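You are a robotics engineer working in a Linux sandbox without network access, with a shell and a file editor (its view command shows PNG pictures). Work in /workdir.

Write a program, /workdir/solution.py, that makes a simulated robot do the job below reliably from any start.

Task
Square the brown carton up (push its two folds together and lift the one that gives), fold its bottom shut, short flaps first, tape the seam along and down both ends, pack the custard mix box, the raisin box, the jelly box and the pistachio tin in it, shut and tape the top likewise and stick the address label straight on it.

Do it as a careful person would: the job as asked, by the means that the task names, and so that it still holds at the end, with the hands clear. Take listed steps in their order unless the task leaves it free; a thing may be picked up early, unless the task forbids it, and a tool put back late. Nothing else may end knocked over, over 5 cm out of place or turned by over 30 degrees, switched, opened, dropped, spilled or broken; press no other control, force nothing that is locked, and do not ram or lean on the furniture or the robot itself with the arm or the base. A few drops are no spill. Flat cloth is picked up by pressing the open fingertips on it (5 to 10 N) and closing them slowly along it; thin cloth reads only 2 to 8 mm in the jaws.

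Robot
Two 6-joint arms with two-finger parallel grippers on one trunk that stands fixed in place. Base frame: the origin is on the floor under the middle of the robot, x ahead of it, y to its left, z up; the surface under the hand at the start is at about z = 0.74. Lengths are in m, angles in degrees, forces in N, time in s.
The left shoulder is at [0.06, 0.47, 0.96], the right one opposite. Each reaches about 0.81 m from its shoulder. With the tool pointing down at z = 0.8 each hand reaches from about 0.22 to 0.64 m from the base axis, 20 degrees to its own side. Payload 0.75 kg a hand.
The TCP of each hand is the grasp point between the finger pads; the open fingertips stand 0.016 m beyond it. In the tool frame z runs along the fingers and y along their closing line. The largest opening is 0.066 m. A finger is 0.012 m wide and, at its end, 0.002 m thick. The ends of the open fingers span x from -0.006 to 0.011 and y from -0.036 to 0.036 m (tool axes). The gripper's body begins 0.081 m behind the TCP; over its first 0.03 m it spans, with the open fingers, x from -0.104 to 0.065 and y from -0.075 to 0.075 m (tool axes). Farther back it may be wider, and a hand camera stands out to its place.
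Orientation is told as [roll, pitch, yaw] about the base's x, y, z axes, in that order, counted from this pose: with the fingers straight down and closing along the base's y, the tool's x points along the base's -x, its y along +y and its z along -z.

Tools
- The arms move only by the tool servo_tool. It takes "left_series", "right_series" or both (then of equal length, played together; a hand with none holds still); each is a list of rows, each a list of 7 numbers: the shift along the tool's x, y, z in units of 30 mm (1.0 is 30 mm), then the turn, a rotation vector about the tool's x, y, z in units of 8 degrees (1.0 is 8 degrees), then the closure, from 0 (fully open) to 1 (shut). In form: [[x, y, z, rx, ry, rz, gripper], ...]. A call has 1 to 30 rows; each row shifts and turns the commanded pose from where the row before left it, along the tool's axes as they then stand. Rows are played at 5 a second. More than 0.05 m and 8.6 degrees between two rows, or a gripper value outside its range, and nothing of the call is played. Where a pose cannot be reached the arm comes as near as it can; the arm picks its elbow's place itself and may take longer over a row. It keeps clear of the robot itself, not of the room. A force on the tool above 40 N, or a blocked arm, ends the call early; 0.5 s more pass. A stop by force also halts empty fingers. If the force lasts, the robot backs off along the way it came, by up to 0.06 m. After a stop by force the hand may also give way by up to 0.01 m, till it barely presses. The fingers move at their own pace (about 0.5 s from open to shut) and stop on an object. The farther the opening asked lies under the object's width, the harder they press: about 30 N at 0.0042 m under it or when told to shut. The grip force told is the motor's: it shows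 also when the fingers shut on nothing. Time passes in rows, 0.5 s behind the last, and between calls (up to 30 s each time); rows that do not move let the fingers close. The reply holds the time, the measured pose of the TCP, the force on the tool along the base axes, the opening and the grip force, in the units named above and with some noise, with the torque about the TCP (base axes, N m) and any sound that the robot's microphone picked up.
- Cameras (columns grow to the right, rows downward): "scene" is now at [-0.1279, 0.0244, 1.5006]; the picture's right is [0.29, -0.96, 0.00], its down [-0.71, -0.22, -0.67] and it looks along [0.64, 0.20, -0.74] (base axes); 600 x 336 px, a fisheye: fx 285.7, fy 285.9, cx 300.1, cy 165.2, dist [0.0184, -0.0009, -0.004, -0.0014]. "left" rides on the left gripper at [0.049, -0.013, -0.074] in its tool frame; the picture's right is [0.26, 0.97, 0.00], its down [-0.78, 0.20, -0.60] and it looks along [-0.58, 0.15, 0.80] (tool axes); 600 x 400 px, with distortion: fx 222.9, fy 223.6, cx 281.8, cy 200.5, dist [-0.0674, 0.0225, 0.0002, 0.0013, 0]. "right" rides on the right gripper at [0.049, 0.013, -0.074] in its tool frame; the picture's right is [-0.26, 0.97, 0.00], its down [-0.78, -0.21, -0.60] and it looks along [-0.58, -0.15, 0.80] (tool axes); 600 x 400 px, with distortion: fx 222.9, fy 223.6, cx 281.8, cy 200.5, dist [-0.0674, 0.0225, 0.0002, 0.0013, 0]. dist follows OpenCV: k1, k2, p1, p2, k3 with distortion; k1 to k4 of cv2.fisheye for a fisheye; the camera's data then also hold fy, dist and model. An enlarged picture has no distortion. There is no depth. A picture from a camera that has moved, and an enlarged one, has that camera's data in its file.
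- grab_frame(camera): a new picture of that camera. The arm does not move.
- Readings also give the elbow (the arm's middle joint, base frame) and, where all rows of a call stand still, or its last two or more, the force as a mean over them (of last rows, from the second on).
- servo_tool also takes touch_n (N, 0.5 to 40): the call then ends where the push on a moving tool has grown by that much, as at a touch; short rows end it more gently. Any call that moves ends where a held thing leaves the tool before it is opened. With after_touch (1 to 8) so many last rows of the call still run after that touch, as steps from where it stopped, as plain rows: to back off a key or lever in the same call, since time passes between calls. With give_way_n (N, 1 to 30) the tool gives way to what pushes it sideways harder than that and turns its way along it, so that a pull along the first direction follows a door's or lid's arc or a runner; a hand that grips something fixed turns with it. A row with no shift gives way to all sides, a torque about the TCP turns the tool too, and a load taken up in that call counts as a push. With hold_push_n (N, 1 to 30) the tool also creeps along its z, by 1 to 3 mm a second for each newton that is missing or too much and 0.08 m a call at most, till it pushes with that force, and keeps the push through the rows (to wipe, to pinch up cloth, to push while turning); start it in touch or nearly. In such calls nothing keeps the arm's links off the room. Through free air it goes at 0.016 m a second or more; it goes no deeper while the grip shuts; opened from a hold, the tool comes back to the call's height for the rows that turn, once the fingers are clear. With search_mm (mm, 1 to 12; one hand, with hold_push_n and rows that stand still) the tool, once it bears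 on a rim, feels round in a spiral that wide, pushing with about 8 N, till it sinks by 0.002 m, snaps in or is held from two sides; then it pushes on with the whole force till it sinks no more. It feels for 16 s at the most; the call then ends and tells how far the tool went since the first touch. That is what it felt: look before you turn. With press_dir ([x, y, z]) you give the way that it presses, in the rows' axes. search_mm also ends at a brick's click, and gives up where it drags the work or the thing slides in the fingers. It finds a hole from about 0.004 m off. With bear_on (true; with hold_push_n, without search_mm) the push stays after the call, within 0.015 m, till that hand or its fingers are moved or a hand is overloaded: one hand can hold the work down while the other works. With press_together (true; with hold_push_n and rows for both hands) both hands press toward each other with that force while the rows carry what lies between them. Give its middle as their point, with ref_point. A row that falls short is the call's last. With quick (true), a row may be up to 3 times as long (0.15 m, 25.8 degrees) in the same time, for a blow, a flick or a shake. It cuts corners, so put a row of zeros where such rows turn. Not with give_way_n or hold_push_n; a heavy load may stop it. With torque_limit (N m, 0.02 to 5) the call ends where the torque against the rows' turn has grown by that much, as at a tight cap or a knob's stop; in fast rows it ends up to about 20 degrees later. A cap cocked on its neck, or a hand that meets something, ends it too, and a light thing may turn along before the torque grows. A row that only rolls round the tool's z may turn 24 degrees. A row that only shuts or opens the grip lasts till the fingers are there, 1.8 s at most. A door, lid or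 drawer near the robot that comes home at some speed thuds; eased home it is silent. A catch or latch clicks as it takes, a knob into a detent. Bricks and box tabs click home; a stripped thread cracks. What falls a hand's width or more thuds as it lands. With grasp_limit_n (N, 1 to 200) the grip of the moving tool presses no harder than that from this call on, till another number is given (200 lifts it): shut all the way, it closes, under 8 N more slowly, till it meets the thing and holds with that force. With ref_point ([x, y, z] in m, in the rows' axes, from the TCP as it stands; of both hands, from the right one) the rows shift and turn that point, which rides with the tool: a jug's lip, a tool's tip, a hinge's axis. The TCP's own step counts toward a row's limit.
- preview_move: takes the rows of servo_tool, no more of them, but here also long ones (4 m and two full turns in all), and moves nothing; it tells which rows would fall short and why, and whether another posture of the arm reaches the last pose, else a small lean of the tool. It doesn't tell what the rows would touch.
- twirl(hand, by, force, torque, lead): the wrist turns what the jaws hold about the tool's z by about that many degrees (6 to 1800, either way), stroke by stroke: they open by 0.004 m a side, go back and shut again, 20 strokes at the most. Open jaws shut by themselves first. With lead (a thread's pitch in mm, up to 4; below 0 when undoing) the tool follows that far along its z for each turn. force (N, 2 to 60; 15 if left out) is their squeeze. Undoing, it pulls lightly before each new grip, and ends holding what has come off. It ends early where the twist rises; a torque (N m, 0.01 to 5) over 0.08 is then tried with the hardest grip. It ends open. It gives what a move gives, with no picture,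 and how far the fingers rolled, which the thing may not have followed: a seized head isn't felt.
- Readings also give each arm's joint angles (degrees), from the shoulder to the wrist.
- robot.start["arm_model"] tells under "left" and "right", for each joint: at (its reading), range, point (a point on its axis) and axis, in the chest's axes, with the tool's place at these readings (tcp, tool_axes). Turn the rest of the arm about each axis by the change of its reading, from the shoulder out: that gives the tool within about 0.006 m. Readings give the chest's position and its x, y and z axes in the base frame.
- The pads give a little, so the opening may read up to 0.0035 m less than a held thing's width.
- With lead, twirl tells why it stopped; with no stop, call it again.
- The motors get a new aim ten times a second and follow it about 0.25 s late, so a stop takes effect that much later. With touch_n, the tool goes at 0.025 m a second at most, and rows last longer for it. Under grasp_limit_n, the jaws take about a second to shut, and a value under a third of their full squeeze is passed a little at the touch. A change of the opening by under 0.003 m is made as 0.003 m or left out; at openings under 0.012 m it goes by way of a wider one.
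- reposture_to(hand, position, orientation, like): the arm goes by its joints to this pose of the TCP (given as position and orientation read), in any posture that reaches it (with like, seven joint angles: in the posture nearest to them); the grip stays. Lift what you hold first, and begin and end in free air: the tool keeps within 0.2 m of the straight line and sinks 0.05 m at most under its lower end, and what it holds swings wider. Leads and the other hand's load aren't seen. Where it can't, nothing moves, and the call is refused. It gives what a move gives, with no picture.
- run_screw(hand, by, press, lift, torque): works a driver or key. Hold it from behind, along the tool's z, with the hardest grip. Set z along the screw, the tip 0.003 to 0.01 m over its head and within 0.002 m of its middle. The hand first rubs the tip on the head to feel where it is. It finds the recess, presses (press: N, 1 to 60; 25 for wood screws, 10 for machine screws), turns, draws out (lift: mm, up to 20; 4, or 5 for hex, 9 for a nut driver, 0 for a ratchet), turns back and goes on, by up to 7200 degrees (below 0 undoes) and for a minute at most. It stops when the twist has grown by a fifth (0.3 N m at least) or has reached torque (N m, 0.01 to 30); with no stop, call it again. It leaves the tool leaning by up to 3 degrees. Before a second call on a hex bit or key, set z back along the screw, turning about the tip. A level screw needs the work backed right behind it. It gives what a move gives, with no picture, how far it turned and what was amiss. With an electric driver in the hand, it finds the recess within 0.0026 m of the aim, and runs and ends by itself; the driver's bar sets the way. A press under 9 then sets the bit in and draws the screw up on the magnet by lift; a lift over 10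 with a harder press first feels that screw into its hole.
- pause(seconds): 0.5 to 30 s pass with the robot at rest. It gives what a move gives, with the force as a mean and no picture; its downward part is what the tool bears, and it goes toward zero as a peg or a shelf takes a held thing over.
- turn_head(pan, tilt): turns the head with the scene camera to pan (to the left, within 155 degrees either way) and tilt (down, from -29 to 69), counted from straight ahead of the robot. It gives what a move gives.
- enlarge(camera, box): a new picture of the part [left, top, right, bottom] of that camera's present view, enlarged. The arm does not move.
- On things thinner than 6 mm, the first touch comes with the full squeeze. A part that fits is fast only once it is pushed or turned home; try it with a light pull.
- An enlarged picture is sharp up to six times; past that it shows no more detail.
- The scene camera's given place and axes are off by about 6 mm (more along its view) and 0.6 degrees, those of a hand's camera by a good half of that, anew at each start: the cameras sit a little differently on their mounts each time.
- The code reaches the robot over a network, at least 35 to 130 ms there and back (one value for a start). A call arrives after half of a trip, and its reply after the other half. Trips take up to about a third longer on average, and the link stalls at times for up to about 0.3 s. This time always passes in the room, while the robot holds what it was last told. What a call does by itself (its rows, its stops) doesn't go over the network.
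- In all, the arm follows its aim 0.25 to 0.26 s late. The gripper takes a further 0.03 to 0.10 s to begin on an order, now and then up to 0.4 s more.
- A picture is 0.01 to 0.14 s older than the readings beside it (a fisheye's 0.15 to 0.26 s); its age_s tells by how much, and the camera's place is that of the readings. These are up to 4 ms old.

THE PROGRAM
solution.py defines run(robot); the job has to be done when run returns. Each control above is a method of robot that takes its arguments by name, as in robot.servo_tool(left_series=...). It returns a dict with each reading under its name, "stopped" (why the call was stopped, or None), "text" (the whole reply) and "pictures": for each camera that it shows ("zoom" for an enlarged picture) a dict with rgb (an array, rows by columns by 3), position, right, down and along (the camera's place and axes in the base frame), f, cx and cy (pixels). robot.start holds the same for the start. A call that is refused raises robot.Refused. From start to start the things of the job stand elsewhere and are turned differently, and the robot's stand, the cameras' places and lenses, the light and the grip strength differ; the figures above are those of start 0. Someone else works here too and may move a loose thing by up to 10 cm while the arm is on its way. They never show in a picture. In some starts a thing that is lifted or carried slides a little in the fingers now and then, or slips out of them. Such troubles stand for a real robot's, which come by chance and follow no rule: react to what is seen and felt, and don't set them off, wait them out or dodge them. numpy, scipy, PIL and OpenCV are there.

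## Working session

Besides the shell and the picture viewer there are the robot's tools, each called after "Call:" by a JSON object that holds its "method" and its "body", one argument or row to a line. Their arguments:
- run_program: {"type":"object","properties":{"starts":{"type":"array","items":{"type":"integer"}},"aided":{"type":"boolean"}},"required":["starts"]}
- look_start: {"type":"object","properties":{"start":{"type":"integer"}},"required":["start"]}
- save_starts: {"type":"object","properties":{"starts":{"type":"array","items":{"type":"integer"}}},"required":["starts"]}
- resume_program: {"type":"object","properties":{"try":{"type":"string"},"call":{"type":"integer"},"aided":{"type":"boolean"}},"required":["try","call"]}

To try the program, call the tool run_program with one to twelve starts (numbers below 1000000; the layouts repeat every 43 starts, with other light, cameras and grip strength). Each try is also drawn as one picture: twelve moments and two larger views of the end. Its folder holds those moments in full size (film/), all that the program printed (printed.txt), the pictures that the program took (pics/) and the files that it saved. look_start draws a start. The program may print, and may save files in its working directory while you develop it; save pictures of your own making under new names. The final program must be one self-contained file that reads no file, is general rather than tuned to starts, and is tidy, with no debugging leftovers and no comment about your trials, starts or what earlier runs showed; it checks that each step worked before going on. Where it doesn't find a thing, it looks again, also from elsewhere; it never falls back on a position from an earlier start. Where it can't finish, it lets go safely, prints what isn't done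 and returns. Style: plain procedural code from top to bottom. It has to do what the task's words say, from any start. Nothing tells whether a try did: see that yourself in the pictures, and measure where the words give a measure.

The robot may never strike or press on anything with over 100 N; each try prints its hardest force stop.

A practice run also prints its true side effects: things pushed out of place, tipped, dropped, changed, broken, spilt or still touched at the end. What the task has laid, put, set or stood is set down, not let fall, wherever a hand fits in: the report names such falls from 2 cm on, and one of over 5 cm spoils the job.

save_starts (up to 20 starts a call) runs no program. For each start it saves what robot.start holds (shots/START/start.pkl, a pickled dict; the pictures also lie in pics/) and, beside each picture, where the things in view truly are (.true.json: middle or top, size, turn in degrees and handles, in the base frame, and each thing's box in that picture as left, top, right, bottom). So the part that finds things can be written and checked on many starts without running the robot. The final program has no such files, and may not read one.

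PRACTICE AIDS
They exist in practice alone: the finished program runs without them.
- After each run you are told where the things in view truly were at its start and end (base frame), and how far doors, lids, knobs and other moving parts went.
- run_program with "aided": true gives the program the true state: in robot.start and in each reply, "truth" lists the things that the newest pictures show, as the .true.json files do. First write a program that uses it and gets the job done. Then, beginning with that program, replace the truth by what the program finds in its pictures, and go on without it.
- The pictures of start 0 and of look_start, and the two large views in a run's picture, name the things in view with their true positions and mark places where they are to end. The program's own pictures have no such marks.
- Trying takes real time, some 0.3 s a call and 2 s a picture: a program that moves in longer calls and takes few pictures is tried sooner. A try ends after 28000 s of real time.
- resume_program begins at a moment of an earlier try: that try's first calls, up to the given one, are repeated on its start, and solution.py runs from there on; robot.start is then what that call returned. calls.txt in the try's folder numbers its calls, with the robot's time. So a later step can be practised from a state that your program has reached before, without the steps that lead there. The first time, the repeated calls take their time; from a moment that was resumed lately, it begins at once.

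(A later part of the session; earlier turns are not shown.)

```bash
cd /workdir && cat s/50_pack.py s/27_room.py s/70_job.py
```

```text
# ---------------------------------------------------------------- packing

HANDOVER = vec(0.29, -0.035, 0, TABLE)
FLOOR = TABLE + 0.008


def hits_carton(pose):
    """Whether a hand in this pose would be in the way of the open carton's walls or flaps."""
    box = state['box']
    points = pose[0] + np.vstack([OUTLINE, OUTLINE * (0.5, 0.5, 1)]) @ pose[1].T - box_point(box, 0, 0, 0)
    u, v, z = np.abs(points @ box['along']), np.abs(points @ np.cross(box['along'], Z)), points[:, 2]
    return ((u < 0.118) & (v < 0.078 + 0.45 * np.maximum(z, 0)) & (z < FLAP + 0.005)).any()


def roomiest(hand, poses):
    """Of several poses, one beside the carton that leaves the joints most room."""
    def room(pose):
        joints = solve(hand, pose)
        if not allowed(joints):
            return -999
        return min((joints - JOINT_LOW).min(), (JOINT_HIGH - joints).min(), 40) - abs(joints[5]) / 100 - 50 * hits_carton(pose)
    return max(poses, key=room)


def goods_grip(name, numbers, side, lean):
    """The hand over a thing at (x, y, heading, foot), with its camera towards that side."""
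    return frame_at(numbers, numbers[3] + goods_size(name)[2] - 0.016)[0], leaning(-side, lean, side)


def draw_clear(name, numbers):
    """Draws a thing away from the carton with a fingertip on its top, and gives where it should be then."""
    def tips(numbers, up=0.0):
        return in_reach('left', frame_at(numbers, top + up)[0], leaning(way, 42, way))

    way, top = rot(Z, -20) @ state['box']['along'], numbers[3] + goods_size(name)[2]
    goal = np.append(off_edge(HANDOVER)[:2], numbers[2:])
    park('right')
    arms['left']['grip'] = 1.0
    swing(left=tips(goal, 0.12))
    move(left=tips(numbers, 0.02), speed=0.015)
    for stage in (numbers, goal):
        move(left=tips(stage), speed=0.006, free=False, push={'left': -Z * 5})
        brief('drag ' + str(TR[name]['centre']))
    move(left=tips(goal, 0.08), speed=0.015)
    park('left')
    return goal


def take_goods(hand, name, numbers, lean):
    """Looks, picks the thing up and lifts it a little."""
    def shape_at(numbers):
        return goods_shape(name, numbers, numbers[3])

    def grip(numbers):
        along = frame_at(numbers)[1]
        sides = (X, -X, Y, -Y)[:2 if lean else 4] if 'tin' in name else (along, -along)
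        return roomiest(hand, [goods_grip(name, numbers, side, lean) for side in sides])

    def look_again(numbers):
        state['goods'][name] = find(name, shape_at, numbers, (0.01, 0.01, 5, 0.0001), headings=headings)
        return state['goods'][name]

    spread, headings = (0.01, 0.01, 5, 0.005), range(0, 180, 10)
    for _ in range(7):
        place, axes = grip(numbers)
        if hits_carton((place, axes)):
            numbers = look_again(draw_clear(name, numbers))
            continue
        arms[hand]['grip'] = 0.0
        swing(**{hand: (place + Z * 0.07, axes)}, wait=3)
        near = sight(hand, shape_at, numbers, spread, 0.06, headings)
        if near is None:
            park(hand)
            numbers = look_again(numbers)
            continue
        numbers, before = near, place
        place, axes = grip(numbers)
        turned = np.linalg.norm(rotvec(axes.T @ arms[hand]['aim'][1]))
        if np.linalg.norm(place - before) > 0.02 or turned > 25 or hits_carton((place, axes)):
            continue
        move(**{hand: (place + Z * 0.028, axes)}, speed=0.015)
        settle(hand)
        if lies_at([grab(hand)], shape_at(numbers)) and approach(hand, (place, axes)):
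            jaws(**{hand: 1}, grasp_limit_n=10)
            brief(f'take {name} {read_gap(hand)}')
            place, axes = read_pose(hand)
            held = (shape_at(numbers)[0][1] - place) @ axes
            if abs(read_gap(hand) - goods_size(name)[1]) < 0.006:
                arms[hand].update(holds=name, load=held)
                move(**{hand: shifted(hand, Z * 0.03)}, speed=0.01)
                return
            release(hand)
        move(**{hand: shifted(hand, Z * 0.07)}, speed=0.015)
    raise RuntimeError(f'the {name} cannot be picked up')


def set_down(hand, pose, height):
    """Lowers what the hand holds from that height till it stands, lets go and rises again."""
    place, axes = pose
    swing(**{hand: (place + Z * height, axes)})
    settle(hand)
    brief(f'over {read_gap(hand)}')
    for _ in range(2):
        if approach(hand, (place + Z * 0.012, axes)):
            move(**{hand: (place - Z * 0.001, axes)}, speed=0.004, free=False)
            break
        brief('touched')
        if read_pose(hand)[0][2] < place[2] + 0.025:
            move(**{hand: shifted(hand, -Z * 0.008)}, speed=0.004, free=False)
            break
    else:
        raise RuntimeError(f"the {arms[hand]['holds']} has not come down in its place")
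    brief('down')
    release(hand)
    move(**{hand: (place + Z * height, axes)}, speed=0.015)


def hand_over(hand, name):
    """Sets the thing down where both hands reach it."""
    place, lean = off_edge(HANDOVER), 10 * (hand == 'right')
    set_down(hand, roomiest(hand, [goods_grip(name, place, side, lean) for side in (X, -X)]), 0.06)
    state['goods'][name] = place
    park(hand)


def is_packed(box, name, foot):
    """Looks into the carton with the right hand."""
    arms['right']['grip'] = 0.0
    swing(right=looking_at('right', box_point(box, 0, 0, -0.05), Z, 0.3, -box['along']), wait=3)
    score, place = search(grab('right'), lambda place: goods_shape(name, place, FLOOR + foot), box['centre'], 0.09, range(0, 180, 15))[0]
    print('packed?', name, round(score, 2), place)
    park('right')
    return score > 0.3


def find_dropped(name):
    """Seeks a thing that has slipped out of the fingers; it may have landed on its side."""
    def shape_at(numbers):
        return goods_shape(name, numbers, numbers[3])

    def fits(on_side):
        state['on_side'] = on_side
        return match('scene', shape_at, state['goods'][name], spread, 0.2, headings)[1] + 0.1 * (name not in on_side)

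    spread, headings = (0.01, 0.01, 5, 0.0001), range(0, 180, 10)
    if 'tin' not in name:
        state['on_side'] = max(state['on_side'] - {name}, state['on_side'] | {name}, key=fits)
    state['goods'][name] = find(name, shape_at, state['goods'][name], spread, 0.2, headings)


def pack(name):
    """Puts the thing into that end of the carton which is less full."""
    box = bring_to(BENCH)
    end = min(state['stacks'], key=state['stacks'].get)
    foot = state['stacks'][end]
    if name not in state['dropped'] or not is_packed(box, name, foot):
        if name in state['dropped']:
            find_dropped(name)
            state['dropped'].remove(name)
        if state['goods'][name][1] > off_edge(HANDOVER)[1] + 0.035:
            take_goods('left', name, state['goods'][name], 0)
            hand_over('left', name)
        take_goods('right', name, state['goods'][name], 10)
        inside = vec(*box_point(box, 0.046 * end, 0, 0)[:2], 0, FLOOR + foot)
        set_down('right', goods_grip(name, inside, box['along'] * end, 10), 0.21 - foot)
        if not is_packed(box, name, foot):
            state['dropped'].add(name)
            raise RuntimeError(f'the {name} is not seen in the carton')
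    state['stacks'][end] += goods_size(name)[2]
    print(inbox(name))
# ---------------------------------------------------------------- making room

def shove(hand, place, size, distance):
    """Pushes a flat thing towards the other hand, with both open fingertips at its edge. Gives where it should be then."""
    quarters = int(np.round((90 - place[2]) / 90))
    middle, way = frame_at(place + vec(0, 0, 90 * quarters + 90 + 90 * SIDE[hand]))

    def tips(travel, up=0.002):
        return {hand: in_reach(hand, middle + way * (travel - size[quarters % 2] / 2 - 0.006) + Z * up, tool_axes(-Z, -way))}

    arms[hand]['grip'] = 0.0
    swing(**tips(-0.016, 0.11))
    move(**tips(-0.016, 0.02), speed=0.015)
    settle(hand)
    for travel in (-0.016, distance + 0.004):
        move(**tips(travel), speed=0.008, free=False, push={hand: -Z * 2})
    move(**tips(distance - 0.015, 0.006), speed=0.008, free=False)
    move(**tips(distance - 0.015, 0.11), speed=0.02)
    park(hand)
    return place + vec(*way[:2], 0) * distance


def find_board(guess, reach, turns=TURNS / 2):
    for more in (0, 0.08):
        picture = enlarge(grab('scene'), frame_at(guess)[0], 0.18 + reach + more)
        place = spot(picture, board_shape, guess, reach + more, guess[2] + turns)
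        if place is not None:
            print('board', place)
            return place
    raise RuntimeError('the board is not to be seen')


def make_room():
    """Where the board with the goods lies in front of the robot, pushes it to the left."""
    for _ in range(3):
        middle = vec(*np.mean([state['places'][name][:2] for name in GOODS], 0), 0)
        if middle[1] > 0.07:
            return
        place = find_board(middle, 0.012, np.arange(0, 180, 3))
        room = table_goes_on(frame_at(place)[0] + Y * 0.14, Y, 0.06) + 0.07
        print('room', room)
        goal = shove('right', place, BOARD_SIZE, min(0.125 - place[1], room))
        state['board'] = [place if state['board'] is None else state['board'][0], goal]
        for name in GOODS:
            state['places'][name] = find_thing(name, state['places'][name] + goal - place)
            state['goods'][name] = np.append(state['places'][name], BOARD)
    raise RuntimeError('the board cannot be pushed aside')
# ---------------------------------------------------------------- the job

BENCH, TIPPING = vec(0.375, -0.21, 122), vec(0.295, -0.17, 94)
AJAR = (80, 80, 72, 72)


def bring_to(goal):
    """Finds the carton and, unless it stands there, takes it to the goal."""
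    for _ in range(4):
        box = find_again()
        if not box['lying'] and (np.abs(wrap(box['place'] - goal)) < (0.018, 0.018, 6)).all():
            brief('stands ' + fl(box))
            return box
        expect(goal, box['rim'], box['flaps'])
        if box['open']:
            stand_up(box, goal)
        else:
            slide(box, goal)
        park(*HANDS)
    raise RuntimeError('the carton cannot be brought into place')


def find_tube(near):
    """Place of the carton and the angle by which it has risen."""
    spread, headings = (0.01, 0.01, 5, 10), near[2] + TURNS
    guess = max((match('scene', flat_shape, vec(*near[:3], angle), spread, 0.15, headings) for angle in range(2, 100, 18)),
                key=lambda found: found[1])[0]
    return find('carton', flat_shape, guess, spread, least=0.55)


def open_carton():
    place = find_tube(state['places']['carton']) if state['tried_folds'] else vec(0, 0, 0, 0)
    if place[3] < 8:
        place = lay_ready()
    state['places']['carton'], state['tried_folds'] = place[:3], True
    middle, along = frame_at(place)
    if len(place) == 3 or place[3] < 78:
        square_up(place)
        park(*HANDS)
        middle = middle - along * fold_travel(place)
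    rim = middle + along * 0.075 - np.cross(along, Z) * WALL / 2
    if abs(find_carton((vec(*rim[:2], heading(along)), BOTTOM_UP, (0, 0, 0, 0), True))['shear']) > 14:
        raise RuntimeError('the carton has not stayed square')
    brief('lying ' + fl('bottom'))


def shut_and_tape():
    box = bring_to(BENCH)
    if box['open']:
        fold_short_flaps(box)
        expect(box['place'], box['rim'], (55, 55, 0, 0))
        expect(box['place'], box['rim'], AJAR)
        fold_long_flaps(box)
    else:
        arms['right']['grip'] = 0.0
        swing(right=over_seam(box, FLAP + 0.005), wait=3)
    take_over_seam(box)
    park('right')
    box = find_carton((box['place'], box['rim'], (), False))
    expect(box['place'], box['rim'], AJAR)
    take_gun()
    tape_right_end(box)
    hold_corner(box)
    tape_left_end(box)
    put_gun_back()
    back_off('left', 0.05)
    release('left')
    park(*HANDS)
    if not is_taped(find_carton((box['place'], box['rim'], (), False))):
        raise RuntimeError('the tape leaves part of the seam bare')
    brief('sealed ' + fl(state['box']))


def turn_over():
    if not find_again()['lying']:
        box = bring_to(off_edge(TIPPING))
        rim = box['centre'] + np.cross(box['along'], Z) * 0.105
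        expect(vec(*rim[:2], box['place'][2]), UPRIGHT, lying=True)
        tip_over(box)
        park(*HANDS)
        if not find_again()['lying']:
            raise RuntimeError('the carton has not tipped over')
    brief('tipped ' + fl('top'))


def make_ready_for_packing():
    box = bring_to(BENCH)
    spread_flaps(box)
    park(*HANDS)
    if find_carton((box['place'], UPRIGHT, (-5, 0, -20, -27), False))['flaps'][2:].max() > -8:
        raise RuntimeError('the long flaps do not stay open')


def fetch_label():
    """Takes the label, with the carton drawn nearer where the feeder stands behind it."""
    place = find('label', label_shape, vec(0.53, 0.05, 0), reach=0.35)
    end, along = frame_at(place)
    bring_to(BENCH if (end - along * 0.12)[1] > -0.03 else off_edge(TIPPING))
    take_label(place)


def label_carton():
    hand, skew = state['label']
    if arms[hand]['holds']:
        stick_label(find_again(), hand, skew)
    check_label(find_again())
    print(lab())


def put_board_back():
    if state['board'] is None:
        return
    home = state['board'][0]
    bring_to(vec(0.34, max(home[1] - 0.228, -0.29), 94))
    for _ in range(4):
        place = state['board'][1] = find_board(state['board'][1], 0.05)
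        if place[1] < home[1] + 0.03:
            return
        state['board'][1] = shove('left', place, BOARD_SIZE, place[1] - home[1] - 0.01)
    raise RuntimeError('the board does not go back to its place')


def let_go(hand):
    """Sets down what the hand holds, but for the label, or notes where it was lost, and draws the hand back."""
    aim_at_reading(hand)
    holds, (x, y, z) = arms[hand]['holds'], arms[hand]['aim'][0]
    if holds in (*GOODS, 'tape gun'):
        jaws(**{hand: 1})
    if holds == 'label':
        move(**{hand: shifted(hand, Z * 0.05)}, speed=0.01)
    elif holds == 'tape gun' and read_gap(hand) > 0.008:
        move(right=shifted(hand, Z * max(0.01, GUN_WAY[2] + 0.05 - z)), speed=0.015)
        put_gun_back()
    elif holds in GOODS:
        move(**{hand: shifted(hand, Z * max(0.01, TABLE + (0.24 if y < -0.08 else 0.1) - z))}, speed=0.015)
        if read_gap(hand) > 0.012:
            hand_over(hand, holds)
        else:
            release(hand)
            state['goods'][holds] = vec(x, y, 0, TABLE)
            state['dropped'].add(holds)
    else:
        release(hand, min(arms[hand]['grip'], 0.65))
        back_off(hand, 0.03)
        move(**{hand: shifted(hand, Z * 0.02)})


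def attempt(name, step, *details):
    """Does a step, and tells whether it got through without trouble."""
    try:
        step(*details)
        return True
    except (RuntimeError, state['robot'].Refused) as trouble:
        print(f'TROUBLE [{CALL[0]}] {name}: {trouble}', where())
        return False


def put_down_here(hand):
    """Lowers what the hand still holds till it meets something, and lets go of it."""
    aim_at_reading(hand)
    approach(hand, shifted(hand, Z * (TABLE + 0.015 - arms[hand]['aim'][0][2])))
    place, holds = read_pose(hand)[0], arms[hand]['holds']
    release(hand)
    if holds in GOODS:
        state['goods'][holds] = vec(*place[:2], 0, TABLE)
        state['dropped'].add(holds)
    move(**{hand: shifted(hand, Z * 0.06)}, speed=0.015)


def recover():
    """Frees both hands and moves them aside; tells whether that worked."""
    for hand in HANDS[::-1]:
        if not any(attempt(f'draw the {hand} hand back', let_go, hand) for _ in range(3)) and arms[hand]['holds']:
            attempt(f'empty the {hand} hand', put_down_here, hand)
    if any(arms[hand]['holds'] not in (None, 'label') for hand in HANDS):
        return False
    if any(attempt('move the arms aside', park, *HANDS) for _ in range(2)):
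        for hand in HANDS:
            attempt(f'steady the {hand} arm', reposture, hand, arms[hand]['joints'])
    return True


def achieve(name, step, *details):
    """Does a step, and begins it anew where it goes wrong."""
    for _ in range(6):
        if attempt(name, step, *details):
            return True
        if not recover():
            break
    return False


STEPS = [('find the things', survey), ('make room', make_room), ('square the carton up', open_carton),
         ('shut and tape the bottom', shut_and_tape), ('turn the carton over', turn_over),
         ('stand the carton open', make_ready_for_packing), *[('pack the ' + name, pack, name) for name in GOODS],
         ('shut and tape the top', shut_and_tape), ('take the label', fetch_label), ('stick the label on', label_carton),
         ('leave the board in its place', put_board_back)]


def run(robot):
    wake_up(robot)
    for number, step in enumerate(STEPS):
        if not achieve(*step):
            for hand in HANDS:
                if arms[hand]['holds']:
                    attempt(f'empty the {hand} hand', put_down_here, hand)
            attempt('move the arms aside', park, *HANDS)
            print('Not done:', '; '.join(name for name, *_ in STEPS[number:]))
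            return
    print('Done: the carton is packed, taped and labelled.')
```

```bash
cd /workdir && cat s/30_carton.py
```

```text
# ---------------------------------------------------------------- the carton

LENGTH, WIDTH, WALL, FLAP = 0.21, 0.15, 0.106, 0.075
BOTTOM_UP, UPRIGHT, SHUT = WALL + FLAP, WALL + 0.001, 0.003


def carton_shape(numbers, rim, lying=False):
    """The numbers are the place, the shear and the inward angles of the left, right, far and near upper flap.

    A lying carton has its rim towards the robot, and its place is under the middle of that rim.
    """
    middle, along = frame_at(numbers)
    ahead = np.cross(along, Z)
    foot, across, up = (middle + ahead * rim + Z * 0.078, Z, -ahead) if lying else (middle, ahead, Z)
    across = across * cos(numbers[3]) + along * sin(numbers[3])
    shape = [np.array([foot + along * u + across * v + up * w
                       for u in (-0.108, 0.108) for v in (-0.0775, 0.0775) for w in (0.002, rim)])]
    for angle, out, half, side, span, length in zip(
            numbers[4:], (along, -along, across, -across), (0.107, 0.107, 0.077, 0.077),
            (across, across, along, along), (0.0715, 0.0715, 0.103, 0.103), (0.073, 0.073, 0.079, 0.079)):
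        shape.append(np.array([foot + up * rim + out * half + side * span * s + (up * cos(angle) - out * sin(angle)) * r
                               for s in (-1, 1) for r in (0, length)]))
    return [('brown', corners) for corners in shape]


def find_carton(*guesses):
    """The carton, as the best fitting guess of (place, rim, flaps, lying); `flaps` is empty when it is shut."""
    def model(place, rim, flaps, lying):
        return (lambda numbers: carton_shape(numbers, rim + SHUT * (len(flaps) == 0), lying), vec(*place, 0, *flaps),
                [0.01, 0.01, 5, 10 if lying and rim == BOTTOM_UP else 3] + [10] * len(flaps))

    best = guesses[0]
    if len(guesses) > 1:
        best = max(guesses, key=lambda guess: match('scene', *model(*guess), 0.13, guess[0][2] + TURNS)[1])
    (shape_at, guess, spread), (_, rim, flaps, lying) = model(*best), best
    numbers = find('carton', shape_at, guess, spread, least=0.58)
    centre, along = frame_at(numbers)
    state['heap'] = (centre, 0.2, 0.16) if lying else (centre, 0.17, rim + FLAP * bool(len(flaps)))
    state['guesses'] = [(numbers[:3], rim, numbers[4:], lying)]
    state['box'] = {'centre': centre, 'along': along, 'rim': rim, 'place': numbers[:3], 'shear': numbers[3],
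                    'flaps': numbers[4:], 'open': (numbers[6:] < 45).any(), 'lying': lying, 'shape': shape_at(numbers)}
    return state['box']


def expect(place, rim, flaps=(0, 0, 0, 0), lying=False):
    """Notes how the next deed should leave the carton."""
    state['guesses'].append((place, rim, flaps, lying))


def find_again():
    """The carton, as it was last seen or as it is expected."""
    return find_carton(*state['guesses'])


def check_unmoved(what, shape):
    if not lies_at([close_up(grab('scene'), shape)], shape):
        raise RuntimeError(f'the {what} is no longer where it was')


def leaning(towards, degrees, x):
    """Tool axes with the fingers down and the hand leaning towards a level direction."""
    return tool_axes(-Z * cos(degrees) - towards * sin(degrees), x)


def find_flat(near):
    """Place of the flat carton, with its heading pointing away from the printed wall."""
    place = find_thing('carton', near)
    picture = close_up(grab('scene'), flat_shape(place))
    middle, along = frame_at(place, TABLE + 0.008)
    u, v = np.meshgrid(np.arange(0.05, 0.15, 0.001), np.arange(-0.035, 0.035, 0.001))
    walls = [sample(picture['value'], project(picture, middle + side * along * u[..., None] + np.cross(along, Z) * v[..., None]))
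             for side in (-1, 1)]
    ink = [np.nanmean(np.abs(np.diff(np.log(wall + 0.02)))) for wall in walls]
    print('ink', np.round(ink, 4))
    place = place + vec(0, 0, 180 * (ink[1] > ink[0]))
    return measure([picture], flat_shape, place, (0.01, 0.01, 5))[0]


def carry_flat(place, goal):
    """Takes the flat carton between the fingertips, by two opposite edges, and slides it towards the goal."""
    turn = wrap(goal[2] - place[2])
    quarters = np.round((90 - np.clip(turn / 2, -40, 40) - place[2]) / 90)
    first, half = wrap(place[2] + 90 * quarters), 0.13 if quarters % 2 else 0.18
    turn = np.clip(first + turn, 42, 138) - first
    shift = np.append(goal[:2] - place[:2], turn)
    at_thin_fold = {0: 'left', 2: 'right'}.get(quarters % 4)
    aside = np.clip(0.27 - place[0] + half * abs(cos(first)) + 0.03, 0, 0.07)

    def hands(share, out=0.0, up=0.0, force=0.0):
        middle, across = frame_at(vec(*place[:2], first) + shift * share, TABLE + up)
        ahead = np.cross(across, Z)
        poses = {hand: in_reach(hand, middle + ahead * aside + across * SIDE[hand] * (half + 0.002 + out)
                                + Z * (0.002 if hand == at_thin_fold else 0.005), tool_axes(-Z, -ahead)) for hand in HANDS}
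        return dict(poses, push={hand: -across * SIDE[hand] * force - Z * 2.5 * (hand == at_thin_fold and up == 0) for hand in HANDS})

    arms['left']['grip'] = arms['right']['grip'] = 1.0
    swing(**hands(0, 0.012, 0.12))
    move(**hands(0, 0.012, 0.025), speed=0.02)
    settle(*HANDS)
    if lies_at([close_up(grab('scene'), flat_shape(place))], flat_shape(place)):
        move(**hands(0, 0.012), speed=0.008, free=False)
        for share in np.linspace(0, 1, 2 + int(abs(turn) / 15)):
            move(**hands(share, force=6), speed=0.008, turn=3, free=False)
            brief(f'carry {share:.1f} {T("back wall")["centre"]} {T("inside")["yaw"]}')
            if np.linalg.norm(read_pose('left')[0] - read_pose('right')[0]) < 2 * half - 0.008:
                break
        move(**hands(share, 0.012), speed=0.006, free=False)
    move(shifted('left', Z * 0.14), shifted('right', Z * 0.14), speed=0.02)


def goods_edge():
    return min(shape_of(name, state['places'][name])[0][1][:, 1].min() for name in GOODS)


def fold_travel(place):
    """How far the left fold has to go to the right while the carton rises, to leave the left hand room."""
    middle, along = frame_at(place)
    return np.clip((middle + along * 0.18)[1] - min(-0.04, goods_edge() - 0.175), 0.03, 0.125)


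def room_at(place):
    """The least gap that the flat carton and the hands at its folds would have at that place."""
    middle, along = frame_at(place)
    solids = [corners[::len(corners) // 16 + 1] for name in (*GOODS, 'tape gun') for _, corners in shape_of(name, state['places'][name])]
    points = np.vstack([np.linspace(corners[:, None], corners[None], 5).reshape(-1, 3) for corners in solids]) - middle
    u, v = points @ along, np.abs(points @ np.cross(along, Z))
    gaps = [np.maximum(np.abs(u - centre) - length, v - width).min() for centre, length, width in ((-0.04, 0.29, 0.03), (0.01, 0.2, 0.14))]
    foot = middle + along * (0.18 - fold_travel(place))
    return min(*gaps, 0.712 - np.linalg.norm((foot - shoulder('left'))[:2]))


def lay_ready():
    """Brings the flat carton to where both hands can work on it. Gives its place."""
    goal = max((vec(x, y, angle) for x in np.arange(0.36, 0.42, 0.01) for y in np.arange(-0.26, -0.04, 0.01) for angle in range(81, 104, 4)),
               key=lambda place: min(room_at(place), 0.018) - np.abs(place - (0.395, -0.12, 93)) @ (0.03, 0.01, 0.0002))
    place = state['places']['carton']
    for _ in range(7):
        place = find_flat(place)
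        print('flat', place, room_at(place), 'goal', goal, room_at(goal))
        if (np.abs(wrap(place - goal)) < (0.025, 0.04, 11)).all() and room_at(place) > min(room_at(goal), 0.014) - 0.009:
            return place
        if np.linalg.norm(place[:2] - shoulder('left')[:2]) > 0.86:
            place = shove('right', place, (0.36, 0.26), 0.1)
        else:
            carry_flat(place, goal)
            park(*HANDS)
            place = goal
    raise RuntimeError('the flat carton cannot be brought into place')


def at_folds(place, angle, force=0.0, share=0.0, left_tilt=22, right_tilt=35, level=0.009, out=0.0, up=0.0):
    """The hands at the folds of the tube that has risen by that angle; the right fold lies between the parted fingers."""
    middle, along = frame_at(place)
    ahead = np.cross(along, Z)
    foot = middle + along * (0.18 - fold_travel(place) * share)
    rise = (Z * sin(angle) - along * cos(angle)) * np.interp(angle, (30, 55), (0, 0.008))
    fold = foot - along * (LENGTH + WIDTH * cos(angle)) + Z * (np.interp(angle, (9, 45), (level, 0.006)) + WIDTH * sin(angle))
    parted = (along * cos(right_tilt) + Z * sin(right_tilt)) * 0.012
    return {'left': in_reach('left', foot + rise + along * (0.002 + out) + Z * (0.001 + up), leaning(along, left_tilt, -ahead)),
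            'right': (fold + parted - along * out + Z * up, leaning(-along, right_tilt, -ahead)),
            'push': {'left': -along * min(force, 15) - Z * (2 + 0.17 * force) * (angle < 25 and up == 0),
                     'right': unit(foot - fold) * force}}


def squeeze(place, angle, force, *details, **more):
    """Pushes the folds together, and gives how far apart the hands are then."""
    move(**at_folds(place, angle, force, *details, **more), speed=0.008 if angle else 0.004, free=False)
    span = np.linalg.norm(read_pose('left')[0] - read_pose('right')[0])
    LAST.clear(); brief(f'sq {angle} {force} w={wall()} span={span*1000:.0f}/{np.linalg.norm(arms["left"]["aim"][0] - arms["right"]["aim"][0])*1000:.0f}')
    if angle < 50 and force > 5 and span < np.linalg.norm(arms['left']['aim'][0] - arms['right']['aim'][0]) - 0.014:
        raise RuntimeError('a fingertip has slipped off its fold')
    return span


def lift_fold(place):
    """Pushes the folds of the flat carton together and lifts the right one, harder and at other heights till it gives."""
    along = frame_at(place)[1]
    for level, force in ((0.008, 20), (0.01, 22), (0.007, 24)):
        move(**at_folds(place, 0, level=level, out=0.011), speed=0.008, free=False)
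        squeeze(place, 0, 3, level=level)
        flat = squeeze(place, 0, force, level=level)
        squeeze(place, 9, force, level=level)
        squeeze(place, 20, force - 3, level=level)
        if squeeze(place, 30, 12, 0, 22, 40, level) < flat - 0.003:
            return
        move(shifted('left', along * 0.012), shifted('right', -along * 0.03), speed=0.008, free=False)
    raise RuntimeError('the fold does not give')


def square_up(place):
    """Raises the tube between the two hands and bends it past square, so that it stays."""
    middle, along = frame_at(place)
    ahead, corner = np.cross(along, Z), middle + along * (0.18 - fold_travel(place) - LENGTH) + Z * 0.004
    risen = place[3] if len(place) > 3 else 0

    def lean_on(angle, force):
        tips = corner + WIDTH * (Z * sin(angle) - along * cos(angle)) + (along * cos(15) + Z * sin(15)) * 0.012
        move(right=(tips, leaning(-along, 15, -ahead)), speed=0.01, push={'right': unit(along * 0.2 - Z) * force}, free=False)
        brief(f'lean {angle} w={wall()}')

    arms['left']['grip'], arms['right']['grip'] = 1.0, 0.7
    swing(**at_folds(place, risen, out=0.011, up=0.15))
    move(**at_folds(place, risen, out=0.011, up=0.018))
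    check_unmoved('carton', flat_shape(place))
    if risen:
        move(**at_folds(place, risen - 3, out=0.011), speed=0.008, free=False)
        squeeze(place, risen - 3, 3, 0, 22, 40)
    else:
        lift_fold(place)
    for stage in ((30, 6, 0, 22, 40), (45, 6, 0.1, 22, 45), (54, 4, 0.45, 24, 48), (62, 4, 0.75, 30, 50), (75, 3, 0.95, 44, 50),
                  (90, 3, 1, 46, 40), (96, 3, 1, 46, 30)):
        if stage[0] > (risen or 30):
            squeeze(place, *stage)
    lean_on(98, 14)
    move(left=[shifted('left', along * 0.06 + Z * 0.08),
               in_reach('left', corner + along * 0.41 + Z * 0.25, leaning(along, 22, -ahead))], speed=0.02)
    for angle, force in ((110, 10), (122, 6), (134, 5)):
        lean_on(angle, force)
    pause(10)
    for angle in (120, 105, 97):
        lean_on(angle, 1)
    move(right=shifted('right', Z * 0.03), speed=0.008)
    move(right=shifted('right', Z * 0.1))


def stand_up(box, goal):
    """Takes the open carton by the long flap that ends up on the far side, and stands it at the goal."""
    along, ahead = box['along'], np.cross(box['along'], Z)
    turn = wrap(goal[2] - box['place'][2])
    middle, goal_along = frame_at(goal)
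    last_edge = middle - np.cross(goal_along, Z) * WIDTH / 2
    if box['lying']:
        first_edge = box['centre'] + along * WIDTH / 2 * sin(box['shear']) + ahead * box['rim']
        stages = [(angle, 1 - cos(angle), min(1, angle / 60), lift)
                  for angle, lift in zip(range(0, 91, 10), (0, 0, 0.005, 0.01, 0.012, 0.012, 0.012, 0.012, 0.01, 0.006))]
    else:
        first_edge = box['centre'] - ahead * WIDTH / 2
        stages = [(90, 0, 0, 0), (90, 0, 0, 0.006), (90, 1, 1, 0.006)]

    def grasp(angle, shifted_by, turned_by, lift, back=0.0):
        side = rot(Z, turn * turned_by) @ along
        tube = rot(side, angle) @ np.column_stack([np.cross(side, Z), side, Z])
        hinge = first_edge + (last_edge - first_edge) * shifted_by + tube @ vec(-box['rim'], 0, WIDTH + 0.005)
        fingers = rot(side, max(18, angle + 2)) @ np.cross(side, Z)
        return hinge + Z * lift - fingers * (0.019 + back), tool_axes(fingers, -side)

    arms['right']['grip'] = 0.0
    swing(right=grasp(*stages[0][:3], 0.1 * box['lying'], 0.095))
    move(right=grasp(*stages[0], 0.095), speed=0.02)
    check_unmoved('carton', box['shape'])
    move(right=grasp(*stages[0]), speed=0.015)
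    pinch_card('right')
    move(right=[grasp(*stage) for stage in stages[1:]], speed=0.015, turn=5)
    move(right=grasp(90, 1, 1, -0.002), speed=0.004, free=False)
    jaws(right=0)
    move(right=shifted('right', Z * 0.09), speed=0.02)


def pinch_card(hand):
    jaws(**{hand: 1}, grasp_limit_n=200)
    brief(f'pinch {read_gap(hand)}')
    if not 0.0012 < read_gap(hand) < 0.006:
        raise RuntimeError('the fingers have missed the flap')


def box_point(box, u, v, z):
    """A point by its place along the seam, across it and over the rim."""
    return box['centre'] + box['along'] * u + np.cross(box['along'], Z) * v + Z * (box['rim'] + z)


def gap_offset(box):
    """How far the gap between the short flaps lies to the left of the right hand, seen by the edge of the flap under it."""
    picture, lengths, widths = grab('right'), np.arange(-0.04, 0, 0.0005), np.arange(-0.035, -0.015, 0.002)
    points = read_pose('right')[0] + box['along'] * lengths[:, None, None] + np.cross(box['along'], Z) * widths[:, None]
    card = sample(np.log(picture['value'] + 0.03) + likeness(picture, 'brown'), project(picture, points)).mean(1)
    fall = -5 * ndimage.gaussian_filter1d(card, 2, order=1, mode='nearest')
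    print('  gap', round(lengths[fall.argmax()] * 1000 + 31, 1), round(fall.max(), 2))
    offset = lengths[fall.argmax()] + 0.031
    if not fall.max() > 0.4 or offset < -0.0047:
        raise RuntimeError('the right short flap has slipped from under the finger')
    return offset


def fold_short_flaps(box):
    """Folds both short flaps in at once, and leaves the open right hand on the two of them."""
    along = box['along']
    ahead = np.cross(along, Z)
    aside = rot(Z, 4) @ along

    def left(angle, radius, v=0.0, out=0.0):
        u = LENGTH / 2 + 0.005 * cos(angle) - radius * sin(angle) + out
        return box_point(box, u, v, radius * cos(angle) - 0.002), leaning(aside, 55, -aside)

    def right(angle, v=0.0, out=0.0, radius=0.064):
        u = 0.033 - LENGTH / 2 - 0.003 * cos(angle) + (radius + 0.003) * sin(angle) - out
        return box_point(box, u, v, radius * cos(angle) - 0.002), tool_axes(-Z, -ahead)

    arms['left']['grip'], arms['right']['grip'] = 1.0, 0.0
    swing(left(0, 0.13, out=0.03), right(0, out=0.025, radius=0.13))
    check_unmoved('carton', box['shape'])
    move(left(0, 0.06, out=0.02), right(0, out=0.02), speed=0.015)
    settle(*HANDS)
    for left_angle, radius, right_angle, v in ((0, 0.06, 0, 0), (20, 0.06, 20, 0), (45, 0.056, 40, 0), (70, 0.05, 55, 0.015),
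                                               (99, 0.045, 70, 0.03), (100, 0.045, 94, 0.03)):
        force = 3.0 * (left_angle > 0)
        move(left(left_angle, radius, -v), right(right_angle, v), speed=0.006, free=False,
             push={'left': (-along * cos(left_angle) - Z * sin(left_angle)) * force * 1.2,
                   'right': (along * cos(right_angle) - Z * sin(right_angle)) * force})
        brief(f'{left_angle} {fl(box)}')
    for deeper, enough in ((0, 0.0017), (2, 0.0022), (5, 0.0032), (8, 0.0042), (8, 0.0042)):
        offset = gap_offset(box)
        if offset < enough:
            break
        move(left=left(100 + deeper, 0.045, -0.03), speed=0.004, free=False, push={'left': arms['left']['push']})
        move(right=shifted('right', along * max(0.002, offset - 0.001)), speed=0.004, free=False, push={'right': -Z * 3})
    else:
        raise RuntimeError('the fingers do not reach from one short flap to the other')
    move(left=[shifted('left', along * 0.01 + Z * 0.03), shifted('left', along * 0.09 + Z * 0.06)], speed=0.015)
    brief(fl(box))


def over_seam(box, z):
    """The right hand with one fingertip over each long flap."""
    return box_point(box, -0.005, 0, z), leaning(-box['along'], 15, box['along'])


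def fold_long_flaps(box):
    """Turns the near flap over the short ones, folds the far one and leaves the open right hand on the seam."""
    along = box['along']
    ahead = np.cross(along, Z)

    def pinch(angle, back=0.0):
        up = Z * cos(angle) + ahead * sin(angle)
        fingers = -up * cos(75) - along * sin(75)
        return box_point(box, 0.064, -WIDTH / 2 - 0.002, 0) + up * 0.046 - fingers * back, tool_axes(fingers, -up)

    def far(angle, radius, lean, out=0.0):
        tip = box_point(box, -0.005, WIDTH / 2 + 0.004 - radius * sin(angle) + out, radius * cos(angle) + 0.002 * sin(angle))
        return tip - (ahead * cos(lean) - Z * sin(lean)) * 0.033, rot(along, lean) @ over_seam(box, 0)[1]

    arms['left']['grip'] = 0.0
    far_open, near_open = box['flaps'][2:]
    swing(left=pinch(near_open, 0.08), flipped=['left'])
    settle('left')
    move(left=pinch(near_open), speed=0.015)
    pinch_card('left')
    for first, last in ((near_open, 36), (36, 56)):
        move(left=[pinch(angle) for angle in np.linspace(first, last, 5)], turn=4, free=False)
        brief(f'near {last} {fl(box)}')
        if np.linalg.norm(read_pose('left')[0] - arms['left']['aim'][0]) > 0.0095:
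            raise RuntimeError('a short flap is in the way of the long one')
    move(right=[shifted('right', Z * 0.11), far(far_open, 0.1, 0, 0.02), far(far_open, 0.06, 15, 0.02)], speed=0.02)
    brief(fl(box))
    for angle, radius, lean in ((far_open, 0.06, 15), (far_open / 2 + 8, 0.06, 15), (15, 0.062, 15), (30, 0.062, 15), (42, 0.062, 15), (52, 0.057, 8)):
        force = (-ahead * cos(angle) - Z * sin(angle)) * 6.2 * (angle > far_open)
        move(arms['left']['aim'], far(angle, radius, lean), speed=0.006, free=False,
             push={'left': -force * vec(1, 1, 0) - Z * 6, 'right': force - Z * 2 * (angle > 10)})
        LAST.clear(); brief(f'{angle} {fl(box)}')
    move(arms['left']['aim'], over_seam(box, 0.034), speed=0.006, free=False, push={'right': -Z * 8 - ahead * 3, 'left': ahead * 2})
    LAST.clear(); brief(fl(box))
    jaws(left=0.65)
    move(left=pinch(52, 0.1), speed=0.015)
    brief(fl(box))


def take_over_seam(box):
    """The right hand presses both long flaps shut; then the open left hand holds them down instead."""
    def astride(z, out=0.0):
        return box_point(box, 0.07 + out, 0, z), leaning(box['along'], 42, box['along'])

    move(right=over_seam(box, 0.003), speed=0.006, free=False, push={'right': -Z * 11})
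    brief(fl(box))
    arms['left']['grip'] = 0.0
    swing(left=astride(0.06, 0.06))
    move(left=astride(0.02), speed=0.02)
    move(left=astride(0.003), speed=0.006, free=False, push={'left': -Z * 14})
    arms['left']['holds'] = 'flaps'
    move(right=shifted('right', Z * 0.01), speed=0.005, free=False)
    move(right=shifted('right', Z * 0.06 - box['along'] * 0.04), speed=0.02)


def slide(box, goal):
    """Slides the standing carton between the open hands, each astride one of two opposite corners."""
    turn = wrap(goal[2] - box['place'][2])
    height = box['rim'] - 0.035

    def hands(share, out=0.0, up=0.0, force=0.0):
        along = rot(Z, turn * share) @ box['along']
        middle = box['centre'] + (frame_at(goal)[0] - box['centre']) * share + Z * (height + up)
        corner = along * 0.11 + np.cross(along, Z) * 0.077
        way = rot(Z, -45) @ along
        tips = corner + way * (out - 0.033)
        return {'left': in_reach('left', middle + tips + along * up, leaning(way, 55, way)),
                'right': in_reach('right', middle - tips, leaning(-way, 17, -way)),
                'push': {'left': -unit(corner) * force, 'right': unit(corner) * force}}

    arms['left']['grip'] = arms['right']['grip'] = 0.0
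    swing(**hands(0, 0.045, 0.07))
    check_unmoved('carton', box['shape'])
    move(**hands(0, 0.045), speed=0.02)
    move(**hands(0, force=3), speed=0.008, free=False)
    for share in (0.25, 0.5, 0.75, 1):
        move(**hands(share, force=3), speed=0.01, turn=3, free=False, wait=int(share))
        brief(fl(box))
    move(**hands(1, 0.045), speed=0.012, free=False)
    move(**hands(1, 0.045, 0.07))


def tip_over(box):
    """Lays the carton on its far wall: the left hand presses its foot down, the right one leads its near top edge."""
    along = box['along']
    ahead = np.cross(along, Z)
    foot = box['centre'] + ahead * 0.077

    def astride(angle, back=0.0):
        skew = 30 + angle * 0.38
        tips = ahead * (0.033 * cos(skew) - 0.154) + Z * (0.185 - 0.033 * sin(skew)) - along * 0.015
        lean = rot(along, angle - skew)
        return in_reach('right', foot + rot(along, angle) @ tips + lean @ Z * (0.002 + back), lean @ leaning(-along, 50, along))

    def press(angle, up=0.0):
        tip = along * 0.025 - ahead * 0.018 + Z * (0.185 + up)
        return in_reach('left', foot + rot(along, angle) @ tip, leaning(along, 45, along))

    arms['left']['grip'], arms['right']['grip'] = 0.85, 0.0
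    swing(press(0, 0.05), astride(0, 0.07))
    check_unmoved('carton', box['shape'])
    move(press(0, 0.015), astride(0, 0.01), speed=0.01)
    move(left=press(0), speed=0.005, free=False, push={'left': -Z * 6})
    for angle in (6, 12, 18, 24):
        move(press(angle), astride(angle), speed=0.006, free=False, wait=0,
             push={'left': rot(along, angle) @ -Z * (6 - angle / 8)})
    move(left=[press(24, 0.03), shifted('left', along * 0.15 + Z * 0.08 - ahead * 0.06)], speed=0.02)
    for angle in range(30, 91, 10):
        move(right=astride(angle), speed=0.01, turn=4, free=False, wait=0)
    move(right=shifted('right', Z * 0.05 + ahead * 0.01), speed=0.01)
    move(right=shifted('right', Z * 0.04 - ahead * 0.12))


def spread_flaps(box):
    """Bends both long flaps outwards, so that a hand fits between them."""
    along = box['along']
    ahead = np.cross(along, Z)

    def hands(angle, inside=0.0, up=0.0, force=0.0):
        v, z = WIDTH / 2 - 0.004 + 0.06 * sin(angle) - inside, 0.06 * cos(angle) + 0.003 * sin(angle) + up
        return {'left': (box_point(box, 0.066 + up, v, z), leaning(along, 43, along)),
                'right': (box_point(box, 0.06, -v, z), leaning(-along, 20, along)),
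                'push': {hand: (ahead * SIDE[hand] * cos(angle) - Z * sin(angle)) * force for hand in HANDS}}

    arms['left']['grip'] = arms['right']['grip'] = 1.0
    swing(**hands(0, 0.02, 0.06))
    check_unmoved('carton', box['shape'])
    move(**hands(0, 0.02), speed=0.015)
    for angle in (0, 20, 40, 58):
        move(**hands(angle, force=3 * (angle > 0)), speed=0.008, free=False)
        brief(f'{angle} {fl(box)}')
    pause(8)
    move(**hands(25, 0.02), speed=0.01, free=False)
    move(**hands(25, 0.02, 0.08))
    brief(fl(box))
```

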